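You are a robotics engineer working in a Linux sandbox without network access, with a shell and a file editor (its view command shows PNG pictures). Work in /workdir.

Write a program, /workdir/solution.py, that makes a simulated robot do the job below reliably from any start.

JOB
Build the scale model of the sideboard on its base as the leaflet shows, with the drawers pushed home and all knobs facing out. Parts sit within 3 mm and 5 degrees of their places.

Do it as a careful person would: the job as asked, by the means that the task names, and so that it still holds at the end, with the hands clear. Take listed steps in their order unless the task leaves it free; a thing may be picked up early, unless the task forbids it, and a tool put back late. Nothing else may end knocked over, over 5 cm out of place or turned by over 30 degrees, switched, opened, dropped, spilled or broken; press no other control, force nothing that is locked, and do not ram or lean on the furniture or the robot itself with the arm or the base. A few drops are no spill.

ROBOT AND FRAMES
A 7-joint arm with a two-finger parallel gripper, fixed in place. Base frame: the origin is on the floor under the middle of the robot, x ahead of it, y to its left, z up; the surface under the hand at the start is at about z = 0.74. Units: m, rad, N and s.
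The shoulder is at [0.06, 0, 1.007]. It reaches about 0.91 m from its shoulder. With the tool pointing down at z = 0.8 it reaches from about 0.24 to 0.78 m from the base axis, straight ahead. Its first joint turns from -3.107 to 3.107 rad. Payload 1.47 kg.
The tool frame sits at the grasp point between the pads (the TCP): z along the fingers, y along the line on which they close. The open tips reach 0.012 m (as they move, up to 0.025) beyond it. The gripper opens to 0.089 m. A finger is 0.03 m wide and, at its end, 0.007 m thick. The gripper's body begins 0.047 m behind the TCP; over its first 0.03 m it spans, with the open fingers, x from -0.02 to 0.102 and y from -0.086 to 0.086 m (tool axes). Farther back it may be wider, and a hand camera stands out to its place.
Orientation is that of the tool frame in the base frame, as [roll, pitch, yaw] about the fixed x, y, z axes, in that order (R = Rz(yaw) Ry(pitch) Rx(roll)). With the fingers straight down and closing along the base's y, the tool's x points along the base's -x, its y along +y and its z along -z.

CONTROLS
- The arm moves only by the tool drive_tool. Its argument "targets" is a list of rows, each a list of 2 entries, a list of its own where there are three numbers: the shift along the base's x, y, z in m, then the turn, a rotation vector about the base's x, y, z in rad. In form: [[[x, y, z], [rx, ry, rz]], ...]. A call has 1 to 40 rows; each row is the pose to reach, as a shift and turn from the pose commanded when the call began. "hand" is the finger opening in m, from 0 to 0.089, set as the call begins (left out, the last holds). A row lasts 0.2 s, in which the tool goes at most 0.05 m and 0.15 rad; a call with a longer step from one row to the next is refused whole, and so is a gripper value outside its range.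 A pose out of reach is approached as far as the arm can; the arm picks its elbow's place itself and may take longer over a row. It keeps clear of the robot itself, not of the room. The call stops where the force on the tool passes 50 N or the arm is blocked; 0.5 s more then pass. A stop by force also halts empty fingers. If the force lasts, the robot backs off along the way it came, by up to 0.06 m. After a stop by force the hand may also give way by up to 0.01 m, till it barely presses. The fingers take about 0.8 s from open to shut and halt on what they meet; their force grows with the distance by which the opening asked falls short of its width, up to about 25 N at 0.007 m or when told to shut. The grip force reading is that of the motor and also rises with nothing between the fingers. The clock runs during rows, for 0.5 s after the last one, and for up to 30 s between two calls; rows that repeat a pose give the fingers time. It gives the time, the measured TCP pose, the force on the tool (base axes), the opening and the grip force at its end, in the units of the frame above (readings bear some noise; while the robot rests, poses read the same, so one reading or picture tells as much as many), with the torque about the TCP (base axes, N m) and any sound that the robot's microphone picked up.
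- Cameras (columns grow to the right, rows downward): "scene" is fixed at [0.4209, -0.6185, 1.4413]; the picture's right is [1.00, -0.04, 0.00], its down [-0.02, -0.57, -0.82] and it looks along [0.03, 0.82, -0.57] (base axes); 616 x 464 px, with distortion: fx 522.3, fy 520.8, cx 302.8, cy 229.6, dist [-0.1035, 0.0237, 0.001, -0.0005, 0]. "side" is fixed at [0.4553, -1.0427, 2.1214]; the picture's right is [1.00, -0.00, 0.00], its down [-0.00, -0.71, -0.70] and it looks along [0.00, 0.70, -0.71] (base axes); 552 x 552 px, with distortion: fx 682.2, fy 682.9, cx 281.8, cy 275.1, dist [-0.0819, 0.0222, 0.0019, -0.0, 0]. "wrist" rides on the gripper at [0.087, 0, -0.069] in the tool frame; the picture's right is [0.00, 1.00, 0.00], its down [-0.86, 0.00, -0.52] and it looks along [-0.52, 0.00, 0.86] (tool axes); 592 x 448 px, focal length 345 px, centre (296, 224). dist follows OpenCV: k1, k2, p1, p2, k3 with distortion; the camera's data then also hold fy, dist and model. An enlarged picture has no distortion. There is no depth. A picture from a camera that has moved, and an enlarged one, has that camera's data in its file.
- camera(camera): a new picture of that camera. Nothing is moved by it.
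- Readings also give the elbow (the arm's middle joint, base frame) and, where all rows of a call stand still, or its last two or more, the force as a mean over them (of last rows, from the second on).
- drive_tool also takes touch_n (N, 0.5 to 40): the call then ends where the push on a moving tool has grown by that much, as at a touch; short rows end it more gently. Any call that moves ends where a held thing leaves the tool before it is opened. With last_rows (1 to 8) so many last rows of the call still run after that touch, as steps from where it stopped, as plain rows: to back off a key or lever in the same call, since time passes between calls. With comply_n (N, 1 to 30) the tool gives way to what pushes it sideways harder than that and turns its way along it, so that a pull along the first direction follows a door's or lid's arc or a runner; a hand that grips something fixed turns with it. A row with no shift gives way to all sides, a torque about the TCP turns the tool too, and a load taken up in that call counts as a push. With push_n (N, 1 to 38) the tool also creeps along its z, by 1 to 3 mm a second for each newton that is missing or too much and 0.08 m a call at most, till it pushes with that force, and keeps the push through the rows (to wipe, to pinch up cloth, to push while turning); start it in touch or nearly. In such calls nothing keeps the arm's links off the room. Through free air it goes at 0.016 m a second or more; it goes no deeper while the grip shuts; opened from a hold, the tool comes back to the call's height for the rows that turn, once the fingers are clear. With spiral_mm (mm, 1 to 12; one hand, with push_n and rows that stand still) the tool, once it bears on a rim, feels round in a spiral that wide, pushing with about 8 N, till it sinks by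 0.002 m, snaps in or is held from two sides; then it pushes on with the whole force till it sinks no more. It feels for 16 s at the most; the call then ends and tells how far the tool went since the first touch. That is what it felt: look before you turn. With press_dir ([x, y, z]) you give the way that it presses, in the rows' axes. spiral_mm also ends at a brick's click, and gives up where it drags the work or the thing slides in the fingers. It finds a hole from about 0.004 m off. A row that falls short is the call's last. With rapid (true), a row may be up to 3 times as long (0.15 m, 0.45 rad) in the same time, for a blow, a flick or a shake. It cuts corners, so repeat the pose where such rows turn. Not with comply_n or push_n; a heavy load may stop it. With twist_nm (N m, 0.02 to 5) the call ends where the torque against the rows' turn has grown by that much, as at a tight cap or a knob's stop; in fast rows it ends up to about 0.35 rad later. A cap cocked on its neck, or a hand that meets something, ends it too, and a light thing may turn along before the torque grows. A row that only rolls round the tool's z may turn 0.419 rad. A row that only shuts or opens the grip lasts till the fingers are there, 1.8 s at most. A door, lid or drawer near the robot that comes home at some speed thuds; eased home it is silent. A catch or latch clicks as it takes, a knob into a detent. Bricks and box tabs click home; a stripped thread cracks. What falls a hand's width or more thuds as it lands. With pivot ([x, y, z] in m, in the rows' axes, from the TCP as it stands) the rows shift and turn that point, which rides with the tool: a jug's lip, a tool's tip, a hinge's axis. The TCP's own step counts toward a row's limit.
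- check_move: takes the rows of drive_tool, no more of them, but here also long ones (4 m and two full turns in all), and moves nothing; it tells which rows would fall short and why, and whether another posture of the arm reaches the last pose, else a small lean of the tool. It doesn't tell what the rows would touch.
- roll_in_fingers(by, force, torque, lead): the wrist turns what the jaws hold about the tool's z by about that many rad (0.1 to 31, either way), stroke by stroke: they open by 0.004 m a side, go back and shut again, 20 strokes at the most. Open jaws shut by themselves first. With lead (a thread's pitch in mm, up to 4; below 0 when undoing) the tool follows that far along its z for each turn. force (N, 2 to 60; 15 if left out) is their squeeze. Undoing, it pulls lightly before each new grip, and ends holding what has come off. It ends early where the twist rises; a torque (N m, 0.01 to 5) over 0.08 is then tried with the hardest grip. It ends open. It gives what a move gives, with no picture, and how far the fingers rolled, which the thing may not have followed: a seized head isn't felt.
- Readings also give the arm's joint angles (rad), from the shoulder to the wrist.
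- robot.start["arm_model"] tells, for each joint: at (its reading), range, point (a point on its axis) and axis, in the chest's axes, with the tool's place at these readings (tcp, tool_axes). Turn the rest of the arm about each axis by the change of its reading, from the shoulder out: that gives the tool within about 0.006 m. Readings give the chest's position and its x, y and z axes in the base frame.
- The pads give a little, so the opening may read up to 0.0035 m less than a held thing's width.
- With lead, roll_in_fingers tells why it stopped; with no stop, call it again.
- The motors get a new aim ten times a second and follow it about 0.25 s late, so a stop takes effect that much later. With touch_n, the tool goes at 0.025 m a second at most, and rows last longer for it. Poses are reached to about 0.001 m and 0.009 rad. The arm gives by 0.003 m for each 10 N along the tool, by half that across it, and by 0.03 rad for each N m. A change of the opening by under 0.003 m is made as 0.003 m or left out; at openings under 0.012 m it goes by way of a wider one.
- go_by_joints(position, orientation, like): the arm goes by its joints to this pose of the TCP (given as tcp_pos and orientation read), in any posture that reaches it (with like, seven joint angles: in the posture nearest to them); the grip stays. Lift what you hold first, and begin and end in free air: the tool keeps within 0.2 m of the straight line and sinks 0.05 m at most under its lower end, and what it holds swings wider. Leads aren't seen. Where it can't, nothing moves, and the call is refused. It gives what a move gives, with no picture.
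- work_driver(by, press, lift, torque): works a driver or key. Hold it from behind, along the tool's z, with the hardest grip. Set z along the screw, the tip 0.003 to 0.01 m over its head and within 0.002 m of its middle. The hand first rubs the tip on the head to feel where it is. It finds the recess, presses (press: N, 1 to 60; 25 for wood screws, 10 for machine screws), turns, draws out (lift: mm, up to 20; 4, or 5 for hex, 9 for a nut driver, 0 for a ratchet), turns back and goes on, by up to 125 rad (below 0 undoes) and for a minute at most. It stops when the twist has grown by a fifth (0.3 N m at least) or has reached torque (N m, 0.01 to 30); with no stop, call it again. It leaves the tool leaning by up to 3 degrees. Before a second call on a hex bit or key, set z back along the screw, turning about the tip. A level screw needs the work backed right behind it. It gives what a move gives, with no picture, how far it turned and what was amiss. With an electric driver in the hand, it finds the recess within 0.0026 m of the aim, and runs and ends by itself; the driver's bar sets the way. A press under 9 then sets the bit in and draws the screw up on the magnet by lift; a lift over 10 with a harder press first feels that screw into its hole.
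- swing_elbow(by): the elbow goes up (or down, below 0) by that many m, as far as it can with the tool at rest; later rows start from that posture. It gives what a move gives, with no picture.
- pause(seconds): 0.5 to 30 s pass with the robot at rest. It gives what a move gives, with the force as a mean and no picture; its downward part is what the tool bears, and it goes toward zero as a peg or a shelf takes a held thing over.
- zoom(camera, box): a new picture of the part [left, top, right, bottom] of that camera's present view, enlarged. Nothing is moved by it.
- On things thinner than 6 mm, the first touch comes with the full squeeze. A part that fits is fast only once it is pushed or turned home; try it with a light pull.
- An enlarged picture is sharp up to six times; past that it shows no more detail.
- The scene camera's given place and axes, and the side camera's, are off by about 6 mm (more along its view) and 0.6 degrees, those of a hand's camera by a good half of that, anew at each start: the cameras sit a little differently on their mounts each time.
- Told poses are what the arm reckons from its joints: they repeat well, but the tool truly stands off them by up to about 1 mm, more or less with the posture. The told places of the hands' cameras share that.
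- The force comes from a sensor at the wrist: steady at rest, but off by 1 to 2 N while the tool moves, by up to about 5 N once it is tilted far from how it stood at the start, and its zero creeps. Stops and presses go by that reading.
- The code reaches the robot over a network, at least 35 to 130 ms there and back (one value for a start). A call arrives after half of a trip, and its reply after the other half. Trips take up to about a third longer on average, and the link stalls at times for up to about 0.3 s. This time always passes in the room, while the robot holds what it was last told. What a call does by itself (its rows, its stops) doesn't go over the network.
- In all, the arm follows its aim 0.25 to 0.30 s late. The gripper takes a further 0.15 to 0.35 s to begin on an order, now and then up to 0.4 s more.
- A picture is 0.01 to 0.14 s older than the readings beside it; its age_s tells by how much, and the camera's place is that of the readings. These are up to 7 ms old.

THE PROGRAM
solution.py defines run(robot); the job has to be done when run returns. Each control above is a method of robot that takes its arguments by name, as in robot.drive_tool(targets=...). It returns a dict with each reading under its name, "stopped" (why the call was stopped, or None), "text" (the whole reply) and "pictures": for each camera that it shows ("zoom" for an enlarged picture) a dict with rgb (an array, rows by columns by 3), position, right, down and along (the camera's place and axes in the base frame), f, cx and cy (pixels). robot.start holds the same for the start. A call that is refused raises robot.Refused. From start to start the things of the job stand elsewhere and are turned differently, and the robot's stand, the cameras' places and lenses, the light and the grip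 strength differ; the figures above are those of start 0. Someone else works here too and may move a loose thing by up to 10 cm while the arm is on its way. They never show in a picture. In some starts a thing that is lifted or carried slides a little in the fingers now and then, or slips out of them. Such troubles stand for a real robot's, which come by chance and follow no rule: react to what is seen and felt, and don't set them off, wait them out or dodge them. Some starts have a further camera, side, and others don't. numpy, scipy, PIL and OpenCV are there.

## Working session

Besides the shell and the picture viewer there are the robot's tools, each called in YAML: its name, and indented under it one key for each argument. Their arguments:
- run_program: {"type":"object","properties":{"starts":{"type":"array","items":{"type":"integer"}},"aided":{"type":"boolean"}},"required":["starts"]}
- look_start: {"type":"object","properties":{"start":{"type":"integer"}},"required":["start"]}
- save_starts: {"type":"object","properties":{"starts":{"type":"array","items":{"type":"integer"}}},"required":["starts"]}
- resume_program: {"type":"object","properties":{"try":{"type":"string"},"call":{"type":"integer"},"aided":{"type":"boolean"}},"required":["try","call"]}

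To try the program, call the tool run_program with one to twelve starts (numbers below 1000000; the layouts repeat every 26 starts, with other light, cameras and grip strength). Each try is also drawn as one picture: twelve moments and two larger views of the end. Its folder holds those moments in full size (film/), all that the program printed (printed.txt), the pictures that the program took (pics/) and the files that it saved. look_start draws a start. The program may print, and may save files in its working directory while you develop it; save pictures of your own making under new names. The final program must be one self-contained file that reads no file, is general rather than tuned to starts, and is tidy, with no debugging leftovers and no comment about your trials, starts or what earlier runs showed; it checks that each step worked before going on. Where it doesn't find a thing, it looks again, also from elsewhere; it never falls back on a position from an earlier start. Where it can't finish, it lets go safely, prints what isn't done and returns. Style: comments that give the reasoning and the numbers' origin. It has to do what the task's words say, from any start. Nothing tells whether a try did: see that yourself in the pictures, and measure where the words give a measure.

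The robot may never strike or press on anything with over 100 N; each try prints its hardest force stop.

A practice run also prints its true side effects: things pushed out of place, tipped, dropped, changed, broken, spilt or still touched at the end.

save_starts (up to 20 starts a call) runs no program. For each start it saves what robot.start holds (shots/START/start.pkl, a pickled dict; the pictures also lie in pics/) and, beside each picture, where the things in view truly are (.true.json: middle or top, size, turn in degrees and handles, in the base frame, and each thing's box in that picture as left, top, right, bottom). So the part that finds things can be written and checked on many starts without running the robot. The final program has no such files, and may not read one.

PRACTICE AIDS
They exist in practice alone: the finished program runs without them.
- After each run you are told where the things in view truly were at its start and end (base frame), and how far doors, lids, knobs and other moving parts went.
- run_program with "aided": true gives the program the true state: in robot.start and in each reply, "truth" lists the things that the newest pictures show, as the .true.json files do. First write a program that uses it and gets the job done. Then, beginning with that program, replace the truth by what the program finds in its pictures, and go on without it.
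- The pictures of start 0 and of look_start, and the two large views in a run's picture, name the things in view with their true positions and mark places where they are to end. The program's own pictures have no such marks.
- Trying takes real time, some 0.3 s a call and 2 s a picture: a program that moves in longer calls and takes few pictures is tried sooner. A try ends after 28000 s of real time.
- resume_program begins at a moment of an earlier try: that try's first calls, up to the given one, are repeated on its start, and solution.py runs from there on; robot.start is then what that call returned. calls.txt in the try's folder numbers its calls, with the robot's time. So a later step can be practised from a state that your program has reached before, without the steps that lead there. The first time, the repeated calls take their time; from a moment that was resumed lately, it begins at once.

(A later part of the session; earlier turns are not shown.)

```bash
cd /workdir && ls && cat src/a_geom.py
```

```text
dev
mont.py
pics
runs
shots
solution.py
src
start0
v
"""Builds the scale model of the sideboard as its leaflet shows.

Every part is known as a set of boxes. A part is located by laying the edges of those boxes
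over the edges in the hand camera's pictures: where it lies, again just before the fingers
close, in the hand over its place, and once more when it has been let go. The same boxes keep
the hand clear of everything on the bench. Parts go in by touch, and the depth that they reach
tells whether they are seated.

Lengths are in mm and poses are 4 x 4 matrices; metres appear only in the calls to the robot.
The model's frame stands on the middle of its base: x to the right as seen from the front,
y to the back, z up. The front is the side that faces the robot, as the leaflet does.
"""
import itertools

import cv2
import numpy as np
from scipy.spatial.transform import Rotation

TABLE = 740.0
X, Y, Z = np.eye(3)


class Trouble(Exception):
    """A step did not work out; the message says which and how."""


# ---------------------------------------------------------------------------- poses

def pose(shift=(0, 0, 0), turn=(0, 0, 0)):
    """A pose from a shift and a rotation vector."""
    result = np.eye(4)
    result[:3, :3] = Rotation.from_rotvec(turn).as_matrix()
    result[:3, 3] = shift
    return result


def spin(axis, degrees):
    return pose(turn=np.radians(degrees) * np.asarray(axis, float))


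def inverse(frame):
    return np.linalg.inv(frame)


def apply(frame, points):
    return np.asarray(points, float) @ frame[:3, :3].T + frame[:3, 3]


def shifted(frame, shift):
    """The pose moved along the robot's axes."""
    return pose(shift) @ frame


def turn_of(frame):
    return Rotation.from_matrix(frame[:3, :3]).as_rotvec()


def angle_between(first, second):
    return np.degrees(np.linalg.norm(turn_of(first @ inverse(second))))


def distance(first, second):
    return np.linalg.norm(first[:3, 3] - second[:3, 3])


def heading(vector):
    return np.degrees(np.arctan2(vector[1], vector[0]))


def wrapped(degrees):
    return (degrees + 180.0) % 360.0 - 180.0


# ---------------------------------------------------------------------------- shapes

def block(x, y, z, chamfer=0.2, upright_chamfer=None):
    """A box; each extent is a width about zero or a pair of limits.

    Edges that are not chamfered are rounded by about 0.2 mm. A chamfer of None marks a box
    that only stands in for a round thing and has no edges to look for.
    """
    limits = np.array([sorted(e) if np.ndim(e) else (-e / 2, e / 2) for e in (x, y, z)], float)
    return limits[:, 0], limits[:, 1], chamfer, chamfer if upright_chamfer is None else upright_chamfer


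class Solids:
    """Boxes somewhere in the room, as things that hide others or stand in the way."""

    def __init__(self, axes=(), centres=(), halves=()):
        self.axes = np.reshape(axes, (-1, 3, 3))
        self.centres = np.reshape(centres, (-1, 3))
        self.halves = np.reshape(halves, (-1, 3))

    @classmethod
    def of(cls, blocks):
        low, high = (np.array([b[k] for b in blocks]) for k in (0, 1))
        return cls([np.eye(3)] * len(low), (low + high) / 2, (high - low) / 2)

    def __add__(self, other):
        return Solids(np.r_[self.axes, other.axes], np.r_[self.centres, other.centres],
                      np.r_[self.halves, other.halves])

    def at(self, frame):
        return Solids(frame[:3, :3] @ self.axes, apply(frame, self.centres), self.halves)

    def grown(self, margin):
        return Solids(self.axes, self.centres, self.halves + margin)

    def corners(self):
        signs = np.array(list(itertools.product((-1, 1), repeat=3)))
        return self.centres[:, None] + np.einsum("mij,mkj->mki", self.axes, self.halves[:, None] * signs)

    def local(self, points):
        """The points in the frame of each box, by box and point."""
        return (points[None] - self.centres[:, None]) @ self.axes

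    def contain(self, points):
        return (np.abs(self.local(points)) <= self.halves[:, None]).all(2).any(0)

    def hide(self, points, eyes):
        """For each point, whether a box cuts the line from it to the eye."""
        start = self.local(points)
        way = self.local(np.atleast_2d(eyes)) - start
        way[np.abs(way) < 1e-9] = 1e-9
        first, second = ((s * self.halves[:, None] - start) / way for s in (-1, 1))
        enter, leave = np.minimum(first, second).max(2), np.maximum(first, second).min(2)
        return ((enter < leave) & (leave > 0) & (enter < 1)).any(0)

    def gap(self, other, enough=60.0):
        """The least gap between the two sets, from their separating axes; below 0 they overlap."""
        between = other.centres[None] - self.centres[:, None]
        radii = np.linalg.norm(self.halves, axis=1)[:, None] + np.linalg.norm(other.halves, axis=1)
        i, j = np.nonzero(np.linalg.norm(between, axis=2) - radii < enough)
        if not len(i):
            return enough
        mine, theirs = self.axes[i].transpose(0, 2, 1), other.axes[j].transpose(0, 2, 1)
        crossed = np.cross(mine[:, :, None], theirs[:, None]).reshape(-1, 9, 3)
        length = np.linalg.norm(crossed, axis=2, keepdims=True)
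        crossed = np.where(length > 1e-3, crossed / np.maximum(length, 1e-3), mine[:, :1])
        axes = np.concatenate([mine, theirs, crossed], axis=1)
        apart = (np.abs(axes @ between[i, j, :, None]) - np.abs(axes @ self.axes[i]) @ self.halves[i, :, None]
                 - np.abs(axes @ other.axes[j]) @ other.halves[j, :, None])
        return min(enough, apart.max(1).min())


class Shape:
    """A rigid thing made of boxes, with points spread along its outer edges."""

    def __init__(self, name, blocks, holes=(), spacing=3.0):
        self.name, self.blocks, self.solids = name, blocks, Solids.of(blocks)
        self.corners = self.solids.corners().reshape(-1, 3)
        hollow = Solids.of(holes) if holes else Solids()
        quadrants = np.array(list(itertools.product((-1, 1), repeat=2)))
        found = {}
        for low, high, *chamfers in [*blocks, *holes]:
            for axis in range(3 if chamfers[0] is not None else 0):
                across = np.delete(np.eye(3), axis, axis=0)
                length, chamfer = high[axis] - low[axis], chamfers[axis == 2]
                count = max(2, round(length / spacing))
                for quadrant in quadrants:
                    points = np.tile(np.where(quadrant @ across > 0, high, low), (count, 1))
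                    points[:, axis] = low[axis] + chamfer + (length - 2 * chamfer) * (np.arange(count) + 0.5) / count
                    # An outer edge has wood in just one of the four quadrants round it.
                    probes = points + 0.1 * (quadrants @ across)[:, None]
                    wood = np.array([self.solids.contain(p) & ~hollow.contain(p) for p in probes])
                    for k in np.flatnonzero(wood.sum(0) == 1):
                        normals = -quadrants[wood[:, k].argmax()][:, None] * across
                        found[tuple(points[k].round(1))] = (points[k], np.eye(3)[axis], normals, chamfer, length)
        self.points, self.tangents, self.normals, self.chamfers, lengths = map(np.array, zip(*found.values()))
        # Short edges fix what long ones leave free, so they must not be outvoted.
        self.weights = np.minimum(1.0, np.sqrt(12.0 / lengths))


def wall_shape(name, sides):
    """An upright: 10 x 80 x 90 with 7 mm tenons; grooves and a shelf ledge on the given sides."""
    blocks = [block(10, 65, 90), block((-1.7 if -1 in sides else -5, 1.7), 75, 90)]
    for end in (-1, 1):
        blocks += [block(10, (37.5 * end, 40 * end), 90), block(6, (14 * end, 28 * end), 104, 1.2, 0.2)]
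        blocks += [block((5 * s, 9 * s), (29 * end, 32 * end), (-3, 0), 0.4) for s in sides]
    return Shape(name, blocks + [block((5 * s, 9 * s), 64, (-7, -3), 0.4) for s in sides])


def group_shape(name, blocks, members):
    """A holder together with what stands in it, to be recognised as a whole."""
    moved = [(low + at, high + at, *rest) for shape, at in members for low, high, *rest in shape.blocks]
    return Shape(name, blocks + moved, spacing=5.0)


# The kit's sizes were measured in rectified close-ups of the hand camera. Each part has the
# model's axes, as it stands in the model, and its origin in the middle of its main body.
WALL_X = (-174.0, -72.0, 0.0, 72.0, 174.0)
BAY_X = tuple((a + b) / 2 for a, b in zip(WALL_X, WALL_X[1:]))
BASE_TOP = TABLE + 32.0
BASE = Shape("base", [block(364, 80, (-11, 0)), block(320, 106, (-32, -17), None)],
             [block((x - 3.25, x + 3.25), (13.75 * s, 28.25 * s), (-8, 1)) for x in WALL_X for s in (-1, 1)])
END = wall_shape("end", (1,))
DIVIDER = wall_shape("divider", (-1, 1))
WIDE_SHELF = Shape("wide shelf", [block(91, 56, 6, 0.8)])
NARROW_SHELF = Shape("narrow shelf", [block(61, 56, 6, 0.8)])
WIDE_BOARD = Shape("wide backboard", [block(98, 4, 89, 0.8)])
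NARROW_BOARD = Shape("narrow backboard", [block(68, 4, 89, 0.8)])
DOOR_KNOB = np.array([0.0, -8.0, 36.5])
DOOR = Shape("door", [block(98, 4, 89, 0.8), block(8, (-11, -2), (32.5, 40.5), None)])
DRAWER = Shape("drawer", [block(61, (-36, -31), 41, 0.6), block(9.5, (-46, -36), 9.5, None),
                          block((-29, -26), (-31, 36), (-20.5, 15.5)), block((26, 29), (-31, 36), (-20.5, 15.5)),
                          block(52, (33, 36), (-20.5, 15.5)), block(52, (-31, 33), (-20.5, -17.5))])
PLANK = Shape("top plank", [block(370, 41.6, 11)])

# The holders have their origins on the bench top. Parts stand 8 mm above it in the racks' slots.
WALL_SLOTS = [np.array([46.0 * k, 0, 60]) for k in range(-2, 3)]
BOARD_SLOTS = [np.array([0, 38.0 * (k - 2.5), 52.5]) for k in range(6)]
SHELF_SPOTS = [(shape, np.array([x, y, 21])) for shape, x in ((WIDE_SHELF, -47), (NARROW_SHELF, 62))
               for y in (-48, 48)]
WALL_RACK = Shape("wall rack", [block(228, 100, (0, 24))])
BOARD_RACK = Shape("board rack", [block(116, 228, (0, 24))])
TRAY = Shape("tray", [block(208, 132, (0, 4), None), block(210, (-66, -30), (4, 18)), block(210, (30, 66), (4, 18))])
FULL_WALL_RACK = group_shape("wall rack", WALL_RACK.blocks, [(Shape("", [block(10, 80, 90)]), at) for at in WALL_SLOTS])
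FULL_BOARD_RACK = group_shape("board rack", BOARD_RACK.blocks, [
    (NARROW_BOARD if abs(at[1]) < 20 else WIDE_BOARD, at) for at in BOARD_SLOTS])
FULL_TRAY = group_shape("tray", TRAY.blocks, SHELF_SPOTS)
# The leaflet leans back by 30 degrees from its lower edge; the second box is its prop.
LEAFLET = Shape("leaflet", [block(422, (0, 3), (2, 304)), block(422, (3, 80), (60, 280), None)], spacing=8.0)
LEAFLET_LEAN = spin(X, -30)


class Thing:
    """A shape at a pose in the robot's frame."""

    def __init__(self, shape, frame):
        self.shape, self.frame = shape, frame

    def solids(self):
        return self.shape.solids.at(self.frame)


def solids_of(things):
    return sum((thing.solids() for thing in things), Solids())


# ---------------------------------------------------------------------------- the hand

# The camera's nominal mount in the tool frame: columns are its right, down and along.
MOUNT = pose((86.7, 0, -69.3), (0, -np.arcsin(0.517), 0)) @ spin(Z, 90)


def tip_reach(opening):
    """How far the tips lie beyond the TCP: the fingers swing on 55 mm links (fitted by touch)."""
    return np.sqrt(55.0 ** 2 - (opening / 2 - 10) ** 2) - 30.0


def fingers(opening):
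    """Pads, their backing, knuckles and links in the tool frame, from pictures of the hand."""
    tip, blocks = tip_reach(opening), []
    for side in (-1, 1):
        for width, thickness, near, far in ((30, 7, 0, 38), (17, 13, 7, 50), (26, 20, 36, 55), (24, 45, 50, 110)):
            blocks.append(block(width, (side * opening / 2, side * (opening / 2 + thickness)), (tip - far, tip - near)))
    return Solids.of(blocks)


# Palm, gripper with wrist, and the camera on its bracket.
HAND_BODY = Solids.of([block(46, 90, (-85, -47)), block((-60, 45), 100, (-290, -85)), block((45, 112), 50, (-140, -47))])


def hand(opening):
    return fingers(opening) + HAND_BODY
```

```bash
cd /workdir && cat src/b_vision.py
```

```text
# ---------------------------------------------------------------------------- pictures

def edge_field(image):
    """Edge direction (as a doubled angle) times a strength that saturates at 1.

    Gradients count relative to the brightness, so that shade and exposure matter little. Steps
    under about 3 % a pixel, such as wood grain and noise, stay weak.
    """
    image = cv2.GaussianBlur(image, (0, 0), 0.7)
    scale = 8 * (image.mean(2, keepdims=True) + 40)
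    gx, gy = cv2.Sobel(image, cv2.CV_32F, 1, 0) / scale, cv2.Sobel(image, cv2.CV_32F, 0, 1) / scale
    xx, yy, xy = (gx * gx).mean(2), (gy * gy).mean(2), (gx * gy).mean(2)
    field = np.dstack([xx - yy, 2 * xy]) / (xx + yy + 0.03 ** 2)[..., None]
    return cv2.GaussianBlur(field.astype(np.float32), (0, 0), 0.6)


def doubled(normals):
    return np.stack([normals[..., 0] ** 2 - normals[..., 1] ** 2, 2 * normals[..., 0] * normals[..., 1]], axis=-1)


def told_camera(picture):
    frame = np.eye(4)
    frame[:3, :3] = Rotation.from_matrix(np.c_[picture["right"], picture["down"], picture["along"]]).as_matrix()
    frame[:3, 3] = 1000 * np.asarray(picture["position"])
    return frame


class Lens:
    """How the camera really sits, as a correction to its told pose; shared by all views."""

    def __init__(self):
        self.offset = np.eye(4)


class View:
    """One picture of the hand camera."""

    def __init__(self, picture, lens, opening):
        self.image = picture["rgb"].astype(np.float32)
        self.size = np.array(self.image.shape[1::-1])
        self.focal, self.centre = picture["f"], np.array([picture["cx"], picture["cy"]])
        self.told, self.lens = told_camera(picture), lens
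        self.tool = self.told @ inverse(MOUNT)
        self.fingers = fingers(opening).grown(0.7).at(self.tool)

    @property
    def camera(self):
        return self.told @ self.lens.offset

    def pixels(self, seen):
        """Array coordinates of points that are given in the camera's frame."""
        return seen[..., :2] / np.maximum(seen[..., 2:], 1.0) * self.focal + self.centre - 0.5

    def shows(self, points, blockers):
        seen = apply(inverse(self.camera), points)
        pixels = self.pixels(seen)
        shown = (seen[:, 2] > 10) & (pixels > 3).all(1) & (pixels < self.size - 4).all(1)
        shown[shown] = ~(blockers + self.fingers).hide(points[shown], self.camera[:3, 3])
        return shown

    def colours(self, points):
        where = self.pixels(apply(inverse(self.camera), points)).astype(np.float32)
        return cv2.remap(self.image, where[None], None, cv2.INTER_LINEAR)[0]

    def edges(self, shape, frame, blockers):
        """The shape's edge points that show: their places on it, normals in the picture, weights."""
        to_camera = inverse(self.camera) @ frame
        towards = inverse(to_camera)[:3, 3] - shape.points
        towards /= np.linalg.norm(towards, axis=1, keepdims=True)
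        facing = np.einsum("nkj,nj->nk", shape.normals, towards)
        use = (facing.max(1) > 0.03) & (np.abs((towards * shape.tangents).sum(1)) < 0.985)
        outside = shape.points + 0.25 * shape.normals.sum(1)
        use[use] = self.shows(apply(frame, outside[use]), blockers + shape.solids.at(frame))
        normals, facing = shape.normals[use], facing[use]
        # A chamfer has two edges. The one that shows best is the outline, or else the one
        # beside the face that looks up less, since the light comes from above.
        lit = normals @ frame[2, :3]
        outline = facing.min(1) < 0
        darker = np.where(np.abs(lit[:, 0] - lit[:, 1]) > 0.3, lit.argmin(1), facing.argmin(1))
        on_face = np.where(outline, np.where(facing.sum(1) > 0, facing.argmin(1), facing.argmax(1)), darker)
        points = shape.points[use] - shape.chamfers[use, None] * normals[np.arange(len(normals)), 1 - on_face]
        along = self.pixels(apply(to_camera, points + shape.tangents[use])) - self.pixels(apply(to_camera, points))
        along /= np.linalg.norm(along, axis=1, keepdims=True) + 1e-9
        return points, along[:, ::-1] * (1, -1), shape.weights[use]

    def crossings(self, seen, normals, reach):
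        """The four strongest picture edges within reach (mm) of each point, along its normal."""
        pixels = self.pixels(seen)
        span = max(reach * self.focal / np.median(seen[:, 2]), 3.0)
        step = max(span / 12, 0.5)
        offsets = step * np.arange(-round(span / step) - 2, round(span / step) + 3)
        image = cv2.GaussianBlur(self.image, (0, 0), max(0.6, 0.7 * step))
        line = pixels[:, None] + offsets[:, None] * normals[:, None]
        sideways = max(1.5, step) * (normals[:, ::-1] * (1, -1))[:, None]
        profile = sum(cv2.remap(image, (line + k * sideways).astype(np.float32), None, cv2.INTER_LINEAR,
                                borderMode=cv2.BORDER_REPLICATE) for k in (-1, 0, 1)) / 3
        slope = np.sqrt(((profile[:, 2:] - profile[:, :-2]) ** 2).mean(2)) * max(1.0, 1 / step)
        before, here, after = slope[:, :-2], slope[:, 1:-1], slope[:, 2:]
        strength = np.where((here > before) & (here >= after), here / (profile[:, 2:-2].mean(2) + 40), 0)
        vertex = offsets[2:-2] + step * 0.5 * (before - after) / np.minimum(before - 2 * here + after, -1e-6)
        best = np.argsort(-strength, axis=1)[:, :4]
        strength = np.take_along_axis(strength, best, 1)
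        strength = np.where(strength > 0.03, strength ** 2 / (strength ** 2 + 0.08 ** 2), 0)
        return (pixels * normals).sum(1, keepdims=True) + np.take_along_axis(vertex, best, 1), strength

    def plan(self, ground, size, height):
        """The picture laid out on a level plane; ground maps the plan's pixels to the robot's x, y."""
        columns, rows = np.meshgrid(np.arange(size[0]), np.arange(size[1]))
        points = np.dstack([np.dstack([columns, rows, np.ones_like(rows)]) @ ground.T, np.full(rows.shape, height)])
        where = self.pixels(apply(inverse(self.camera), points)).astype(np.float32)
        free = np.ones(self.image.shape[:2], np.uint8)
        for corners in self.fingers.grown(3.0).corners():
            seen = apply(inverse(self.camera), corners)
            if seen[:, 2].min() > 10:
                cv2.fillConvexPoly(free, cv2.convexHull(self.pixels(seen).astype(np.int32)), 0)
        valid = cv2.erode(cv2.remap(free, where, None, cv2.INTER_NEAREST), np.ones((5, 5)))
        return cv2.remap(self.image, where, None, cv2.INTER_LINEAR), valid


# ---------------------------------------------------------------------------- fitting shapes

class Fit:
    """A fitted pose; score is the share of the shown edges that the pictures bear out."""

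    def __init__(self, frame, score=0.0, shown=0.0, pivot=np.eye(4), covariance=np.eye(6) * 1e4):
        self.frame, self.score, self.shown = frame, score, shown
        self.pivot, self.covariance = pivot, covariance

    def doubt(self, point, direction):
        """The standard deviation of a point of the shape along a direction in the robot's frame."""
        lever = apply(inverse(self.pivot) @ self.frame, point)
        direction = self.pivot[:3, :3].T @ direction
        row = np.r_[direction, np.cross(lever, direction)]
        return np.sqrt(row @ self.covariance @ row)


def leeway(x, y, z, about_x, about_y, about_z):
    """Spreads of a pose in mm and degrees, as a vector in mm and radians."""
    return np.r_[x, y, z, np.radians([about_x, about_y, about_z])]


def refine(views, shape, start, spread, blockers, pivot=None, reaches=(2.0, 1.0, 0.6), calibrate=False):
    """Moves the shape until its edges lie on those in the pictures.

    spread is how far it may be from start, along and about the axes of pivot (the robot's axes
    at the shape's origin by default). With calibrate, the camera's seat is fitted as well.
    """
    pivot = pose(start[:3, 3]) if pivot is None else pivot
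    seat = leeway(5, 5, 5, 0.6, 0.6, 0.6) if calibrate else np.full(6, 1e-6)
    prior = np.diag(1 / np.r_[spread, seat] ** 2)
    lens, first_seat = views[0].lens, views[0].lens.offset
    change, frame = np.zeros(12), start
    for reach in reaches:
        found = []
        for view in views:
            points, normals, weights = view.edges(shape, frame, blockers)
            if len(points) > 3:
                seen = apply(inverse(view.camera) @ frame, points)
                found.append((view, points, normals, weights, *view.crossings(seen, normals, reach)))
        if not found:
            return Fit(start)
        for width in reach * np.array([0.6, 0.5, 0.4, 0.3, 0.25]):
            normal, right, borne, shown = prior.copy(), -prior @ change, 0.0, 0.0
            for view, points, normals, weights, places, strengths in found:
                seen = apply(inverse(view.camera) @ frame, points)
                pixel = seen[:, 2:] / view.focal
                misses = (places - (view.pixels(seen) * normals).sum(1, keepdims=True)) * pixel
                trust = strengths / (1 + (misses / np.maximum(width, 0.7 * pixel)) ** 2) ** 2
                pick = np.arange(len(points)), trust.argmax(1)
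                # Errors along one edge are alike, so each point is given a generous 0.3 mm.
                weight = weights * trust[pick] / (0.3 ** 2 + pixel[:, 0] ** 2)
                slope = np.c_[normals, -(normals * seen[:, :2]).sum(1) / seen[:, 2]]
                turned = slope @ (inverse(view.camera) @ pivot)[:3, :3]
                lever = apply(inverse(pivot) @ frame, points) - change[:3]
                rows = np.c_[turned, np.cross(lever, turned), -slope, -np.cross(seen, slope)]
                normal += rows.T @ (weight[:, None] * rows)
                right += rows.T @ (weight * misses[pick])
                hit = (np.abs(misses) < np.maximum(0.4, pixel)) * np.minimum(1.0, 2 * strengths)
                borne, shown = borne + weights @ hit.max(1), shown + weights.sum()
            change += np.linalg.solve(normal, right)
            frame = pivot @ pose(change[:3], change[3:6]) @ inverse(pivot) @ start
            if calibrate:
                lens.offset = first_seat @ pose(change[6:9], change[9:])
    return Fit(frame, borne / shown, shown, pivot, np.linalg.inv(normal)[:6, :6])


def search(views, shape, start, spans, blockers, pivot=None, step=1.0, keep=3):
    """Tries a grid of poses within spans of start (as in refine) and gives the best distinct ones."""
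    pivot = pose(start[:3, 3]) if pivot is None else pivot
    to_pivot = inverse(pivot) @ start
    seen = [(view, *view.edges(shape, start, blockers)) for view in views]
    seen = [entry for entry in seen if len(entry[1]) > 3]
    if not seen:
        return []
    lever = np.linalg.norm(apply(to_pivot, np.concatenate([entry[1] for entry in seen])), axis=1)
    steps = np.r_[[step] * 3, [1.5 * step / np.percentile(lever, 85)] * 3]
    grids = [s * np.arange(-int(span / s), int(span / s) + 1) for span, s in zip(spans, steps)]
    shifts = np.array(list(itertools.product(*grids[:3])))
    turns = np.array(list(itertools.product(*grids[3:])))
    scores = np.zeros((len(turns), len(shifts)))
    for view, *edges in seen:
        points, normals, weights = (column[::len(edges[0]) // 250 + 1] for column in edges)
        to_camera = inverse(view.camera) @ pivot
        points = apply(to_pivot, points)
        shrink = min(1.0, 1.3 / step * np.median(apply(to_camera, points)[:, 2]) / view.focal)
        field = edge_field(cv2.resize(view.image, None, fx=shrink, fy=shrink, interpolation=cv2.INTER_AREA))
        wanted = doubled(normals) * weights[:, None]
        for k, turn in enumerate(turns):
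            moved = apply(to_camera @ pose(turn=turn), points) + (shifts @ to_camera[:3, :3].T)[:, None]
            where = ((view.pixels(moved) + 0.5) * shrink - 0.5).astype(np.float32)
            scores[k] += np.einsum("snk,nk->s", cv2.remap(field, where, None, cv2.INTER_LINEAR), wanted)
    best = []
    for index in np.argsort(-scores, axis=None)[:300]:
        change = np.r_[shifts[index % len(shifts)], turns[index // len(shifts)]]
        if len(best) < keep and all(np.abs((change - other) / steps).max() > 2.5 for other in best):
            best.append(change)
    return [pivot @ pose(change[:3], change[3:]) @ to_pivot for change in best]


def locate(views, shape, start, spans, spread, blockers, pivot=None, step=1.0):
    """Search, then refine; gives the fit that the pictures bear out best."""
    guesses = search(views, shape, start, spans, blockers, pivot, step)
    fits = [refine(views, shape, guess, spread, blockers, pivot, (2 * step, 1.0, 0.6)) for guess in guesses]
    return max(fits, key=lambda fit: fit.score, default=Fit(start))


class Plan:
    """A rectangle of the bench in which shapes are looked for at any place and heading."""

    PIXEL = 2.0

    def __init__(self, views, frame, xs, ys):
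        self.views, self.frame, self.fields = views, frame, {}
        self.size = (int((xs[1] - xs[0]) / self.PIXEL), int((ys[1] - ys[0]) / self.PIXEL))
        self.ground = np.c_[self.PIXEL * frame[:2, :2], apply(frame, (xs[0], ys[0], 0))[:2]]

    def field(self, height):
        """Edges at this height agree between the views; those at other heights smear out."""
        if height not in self.fields:
            plans = [view.plan(self.ground, self.size, height) for view in self.views]
            total = sum(edge_field(image) * valid[..., None] for image, valid in plans)
            count = np.maximum(sum(valid for _, valid in plans), 1)[..., None]
            self.fields[height] = cv2.GaussianBlur((total / count).astype(np.float32), (0, 0), 0.8)
        return self.fields[height]

    def candidates(self, shape, rest, count, headings=360):
        """The likeliest poses of the shape when it rests as in rest, by the edges of its top faces."""
        points, tangents = apply(rest, shape.points), shape.tangents @ rest[:3, :3].T
        above = apply(rest, shape.points + 0.25 * shape.normals.sum(1))
        top = ((shape.normals @ rest[2, :3]).max(1) > 0.4) & (np.abs(tangents[:, 2]) < 0.2)
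        top &= ~shape.solids.at(rest).hide(above, above + 500 * Z) & (points[:, 2] > TABLE + 2)
        levels = []
        while top.any() and len(levels) < 2:
            level = max((top & (np.abs(points[:, 2] - z) < 5.5) for z in np.unique(points[top, 2].round())), key=np.sum)
            if not levels or level.sum() > 0.3 * levels[0].sum():
                levels.append(level)
            top &= ~level
        radius = np.linalg.norm(points[:, :2], axis=1).max()
        half = int(radius / self.PIXEL) + 2
        best, best_heading = np.full(self.size[::-1], -1.0), np.zeros(self.size[::-1])
        for angle in np.linspace(0, headings, int(np.radians(headings) * radius / 4.0), endpoint=False):
            turn, score = spin(Z, angle)[:2, :2], 0.0
            for level in levels:
                kernel = np.zeros((2 * half + 1, 2 * half + 1, 2), np.float32)
                cells = np.round(points[level, :2] @ turn.T / self.PIXEL).astype(int) + half
                np.add.at(kernel, (cells[:, 1], cells[:, 0]), -doubled(tangents[level, :2] @ turn.T))
                field = self.field(round(np.median(points[level, 2])))
                score = score + sum(cv2.filter2D(field[..., k], -1, kernel[..., k], borderType=cv2.BORDER_CONSTANT)
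                                    for k in (0, 1))
            best_heading[score > best] = angle
            best = np.maximum(best, score)
        peaks = np.argwhere((best == cv2.dilate(best, np.ones((7, 7)))) & (best > 0))
        peaks = sorted(peaks, key=lambda peak: -best[tuple(peak)])[:count]
        offset = heading(self.frame[:3, 0])
        return [pose((*self.ground @ (column, row, 1), 0)) @ spin(Z, offset + best_heading[row, column]) @ rest
                for row, column in peaks]
```

```bash
cd /workdir && cat src/c_arm.py && cat dev/survey_collect.py
```

```text
# ---------------------------------------------------------------------------- the arm

class Kinematics:
    """The arm's joints, from the model that the robot gives at the start."""

    def __init__(self, start):
        model, chest = start["arm_model"], np.eye(4)
        chest[:3, :3] = np.transpose(start["chest axes"])
        chest[:3, 3] = 1000 * np.array(start["chest position"])
        self.zero, self.limits = np.array(model["at"]), np.array(model["range"])
        self.points = apply(chest, 1000 * np.array(model["point"]))
        self.axes = np.array(model["axis"]) @ chest[:3, :3].T
        self.axes /= np.linalg.norm(self.axes, axis=1, keepdims=True)
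        self.tool = chest @ pose(1000 * np.array(model["tcp"]),
                                 Rotation.from_matrix(np.transpose(model["tool_axes"])).as_rotvec())
        self.shoulder = self.points[1]
        # The sixth joint can be as far from the shoulder as the straight arm is long. It lies
        # behind the TCP and off the tool's axis, on the side that the last joint turns it to.
        self.length = np.linalg.norm(self.points[3] - self.shoulder) + np.linalg.norm(self.points[5] - self.points[3])
        wrist = apply(inverse(self.tool), self.points[5])
        self.behind, self.aside = -wrist[2], np.hypot(*wrist[:2])

    def spare_reach(self, tool):
        """How much further the arm could stretch with the tool at this pose."""
        shoulder = apply(inverse(tool), self.shoulder)
        return self.length - np.hypot(np.hypot(*shoulder[:2]) - self.aside, shoulder[2] + self.behind)

    def forward(self, angles):
        turns = Rotation.from_rotvec(self.axes * (angles - self.zero)[:, None]).as_matrix()
        frame, link, points, axes = np.eye(4), np.eye(4), [], []
        for point, axis, turn in zip(self.points, self.axes, turns):
            points.append(apply(frame, point))
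            axes.append(frame[:3, :3] @ axis)
            link[:3, :3], link[:3, 3] = turn, point - turn @ point
            frame = frame @ link
        return frame @ self.tool, np.array(points), np.array(axes)

    def polar(self, tool):
        """Bearing and radius about the first joint, height, then the tool's roll and lean.

        A roll of 0 has the camera on the far side. The last joint follows the roll, and cannot
        pass through 180 degrees, where the camera faces the robot.
        """
        out = tool[:3, 3] - self.shoulder
        relative = spin(Z, -heading(out)) @ tool @ spin(X, 180)
        lean = np.cross(Z, relative[:3, 2])
        lean *= np.arccos(np.clip(relative[2, 2], -1, 1)) / (np.linalg.norm(lean) + 1e-12)
        roll = heading((pose(turn=-lean) @ relative)[:3, 0])
        return np.array([heading(out), np.hypot(*out[:2]), tool[2, 3], roll, *np.degrees(lean[:2])])

    def from_polar(self, polar):
        bearing, radius, height, roll, *lean = polar
        return (pose((*self.shoulder[:2], height)) @ spin(Z, bearing) @ pose((radius, 0, 0), np.radians([*lean, 0]))
                @ spin(Z, roll) @ spin(X, 180))

    def posture(self, tool):
        """Joint angles for the pose with the elbow straight up, or None."""
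        if self.spare_reach(tool) < 2:
            return None
        bearing, _, _, roll, *_ = self.polar(tool)
        angles, free = np.array([np.radians(bearing), 0.2, 0, 1.5, 0, 1.3, -np.radians(roll)]), [0, 1, 3, 4, 5, 6]
        for _ in range(40):
            reached, points, axes = self.forward(angles)
            # A radian is weighed as 300 mm, about the length of the hand.
            error = np.r_[tool[:3, 3] - reached[:3, 3], 300 * turn_of(tool @ inverse(reached))]
            if np.linalg.norm(error) < 0.3:
                inside = (angles > self.limits[:, 0] + 0.05) & (angles < self.limits[:, 1] - 0.05)
                return angles if inside.all() else None
            slope = np.r_[np.cross(axes, reached[:3, 3] - points).T, 300 * axes.T][:, free]
            step = slope.T @ np.linalg.solve(slope @ slope.T + 25 * np.eye(6), error)
            angles[free] += step * min(1.0, 0.5 / np.abs(step).max())
        return None

    def strain(self, tool):
        """0 for an easy pose; it grows near the limits of reach and roll and with a straight wrist."""
        angles = self.posture(tool)
        if angles is None or abs(angles[6]) > 2.85:
            return np.inf
        return (max(0.0, 1 - self.spare_reach(tool) / 15) + 2 * max(0.0, abs(angles[6]) - 2.3)
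                + 8 * max(0.0, 0.35 - angles[5]) + max(0.0, abs(angles[4]) - 1.2))


class Arm:
    """Moves the hand and takes its pictures.

    Poses are kept in the frame that the camera's told pose implies: that reading has no noise,
    while the TCP's reading has a small steady offset from it and some noise.
    """

    def __init__(self, robot):
        self.robot, self.lens, self.joints = robot, Lens(), Kinematics(robot.start)
        self.bias, self.pictures = np.zeros(3), 0
        self.read(robot.start)
        self.whole = View(robot.start["pictures"]["wrist"], self.lens, self.opening)
        self.anchor(self.whole)

    def read(self, reply):
        self.reading = pose(1000 * np.array(reply["tcp_pos"]), Rotation.from_euler("xyz", reply["orientation"]).as_rotvec())
        self.at = shifted(self.reading, self.bias)
        self.opening = 1000 * reply["gripper_width"]
        self.angles = np.array(reply["joint angles"])
        self.force = np.array(reply["contact_force"])

    def anchor(self, view):
        """Takes the view's pose as the one that the next rows start from."""
        self.pictures += 1
        self.bias += (view.tool[:3, 3] - self.reading[:3, 3] - self.bias) / min(self.pictures, 8)
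        self.at = self.aim = view.tool

    def look(self, points=None, margin=12.0):
        """A picture, enlarged as far as it still holds the points with a margin (mm) round them."""
        zoom, whole = 1.0, self.whole
        if points is not None:
            seen = apply(inverse(self.at @ MOUNT @ self.lens.offset), points)
            seen = seen[seen[:, 2] > 20]
            if len(seen):
                pixels, rim = whole.pixels(seen), margin * whole.focal / seen[:, 2:]
                low = np.clip((pixels - rim).min(0), 0, whole.size)
                high = np.clip((pixels + rim).max(0), 0, whole.size)
                zoom = min(6.0, (whole.size / np.maximum(high - low, 1)).min())
        if zoom < 1.1:
            picture = self.robot.camera(camera="wrist")["pictures"]["wrist"]
        else:
            half = whole.size / zoom / 2
            middle = np.clip((low + high) / 2, half, whole.size - half)
            box = np.r_[middle - half, middle + half].round().astype(int).tolist()
            picture = self.robot.zoom(camera="wrist", box=box)["pictures"]["zoom"]
        view = View(picture, self.lens, self.opening)
        self.anchor(view)
        return view

    def follow(self, path, **options):
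        """Drives through the poses; gives the reason if the robot stops on the way."""
        path = list(path)
        while path:
            rows = []
            # A call has 40 rows at most, and a rotation vector is only clear below half a turn.
            while path and len(rows) < 40 and angle_between(path[0], self.aim) < 170:
                last = path.pop(0)
                rows.append([((last[:3, 3] - self.aim[:3, 3]) / 1000).tolist(), turn_of(last @ inverse(self.aim)).tolist()])
            reply = self.robot.drive_tool(targets=rows, **options)
            self.read(reply)
            if reply["stopped"]:
                self.aim = self.at
                return reply["stopped"]
            self.aim = last
        return None

    def line(self, goal, step=45.0, start=None):
        """Rows along a straight line, within the limits of 50 mm and 0.15 rad a row."""
        start = self.aim if start is None else start
        turn = turn_of(goal @ inverse(start))
        count = int(np.ceil(max(distance(goal, start) / step, np.linalg.norm(turn) / 0.14, 1)))
        return [pose(start[:3, 3] + share * (goal - start)[:3, 3], share * turn) @ pose(turn=turn_of(start))
                for share in np.arange(1, count + 1) / count]

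    def go(self, goal, step=45.0, **options):
        """A straight move; the repeated last row lets the arm, which follows late, come to rest."""
        return self.follow(self.line(goal, step) + [goal], **options)

    def feel(self, goal, force, step=3.0):
        """A slow straight move that ends at a touch; gives how far short of the goal it ended."""
        way = goal[:3, 3] - self.aim[:3, 3]
        stopped = self.go(goal, step, touch_n=force)
        return (goal - self.at)[:3, 3] @ way / np.linalg.norm(way) if stopped else 0.0

    def grip(self, opening):
        self.follow([self.aim], hand=min(opening, 89.0) / 1000)

    def routes(self, goal):
        """Ways to the goal: up, round the first joint and down; the low and direct ones first."""
        first, last = self.joints.polar(self.aim), self.joints.polar(goal)
        for rise, radius in sorted(itertools.product(range(0, 330, 30), (2000, 520, 400)),
                                   key=lambda way: way[0] + 60 * (way[1] < 2000) + 30 * (way[1] < 500)):
            corners = [first]
            for end, inward in ((first, False), (first, True), (last, True), (last, False)):
                corner = end.copy()
                corner[2] = max(first[2], last[2]) + rise
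                corner[1] = min(end[1], radius) if inward else end[1]
                corners.append(corner)
            corners.append(last)
            path = [self.aim]
            for start, end in zip(corners, corners[1:]):
                change = np.abs(end - start)
                length = np.linalg.norm([np.radians(change[0]) * max(start[1], end[1]), change[1], change[2]])
                turn = abs((end - start)[0] + (end - start)[3]) + np.hypot(*change[4:])
                count = int(np.ceil(max(length / 42, turn / 7.5) - 0.01))
                for k in range(1, count + 1):
                    polar = start + (end - start) * k / count
                    while self.joints.spare_reach(self.joints.from_polar(polar)) < 2 and polar[1] > 300:
                        polar[1] -= 3
                    path += self.line(self.joints.from_polar(polar), 48.0, path[-1])
            yield path[1:] + [goal]

    def travel(self, goal, obstacles, load=Solids(), opening=None):
        """Goes to the goal through free air, with the load (in the tool frame) clear of everything."""
        body = hand(self.opening) + load
        options = {}
        if opening is not None:
            body, options = body + fingers(opening), {"hand": min(opening, 89.0) / 1000}
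        ends = [(end, body.at(end).gap(obstacles)) for end in (self.aim, goal)]

        def needed(tool):
            # 20 mm covers cut corners and the obstacles' uncertainty; less will do near the ends.
            return min([20.0] + [gap - 1.5 + 0.25 * np.linalg.norm((tool - end)[:2, 3]) for end, gap in ends])

        for path in self.routes(goal):
            if all(body.at(tool).gap(obstacles, 25.0) > needed(tool) for tool in path):
                stopped = self.follow(path + [goal], **options)
                if stopped:
                    raise Trouble(f"the arm stopped on its way: {stopped}")
                return
        raise Trouble("there is no free way for the hand")

    def view_pose(self, point, away, obstacles, bearings=(0, 45, -45, 90, -90, 135, -135), slants=(0, 15, 31, -15, -30)):
        """An easy pose from which the camera sees the point, from as straight above as can be."""
        options = []
        for (rank, slant), (order, roll) in itertools.product(enumerate(slants), enumerate(bearings)):
            upright = spin(Z, heading(point - self.joints.shoulder) + roll) @ spin(X, 180)
            tool = upright @ spin(Y, np.degrees(np.arcsin(-MOUNT[0, 2])) - slant)
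            tool = shifted(tool, point - apply(tool @ MOUNT, (0, 0, away)))
            options.append((0.3 * rank + 0.05 * order, tool))
        best, best_cost = None, np.inf
        for cost, tool in sorted(options, key=lambda option: option[0]):
            if cost < best_cost and hand(89.0).at(tool).gap(obstacles) > 20:
                cost += self.joints.strain(tool)
                if cost < best_cost:
                    best, best_cost = tool, cost
        return best


import pickle
def run(robot):
    arm=Arm(robot); views=[]
    ring=[-60,-25,10,45,80,115]
    if arm.joints.polar(arm.at)[0]>27: ring=ring[::-1]
    for b in ring:
        tool=arm.joints.from_polar([b,560,1230,0,0,-31.1])
        arm.travel(tool,Solids()); views.append(arm.look())
    pickle.dump([dict(rgb=v.image.astype(np.uint8),told=v.told,f=v.focal,c=v.centre) for v in views],open('views.pkl','wb'))
    print(arm.angles,robot.start['time_s'])
```

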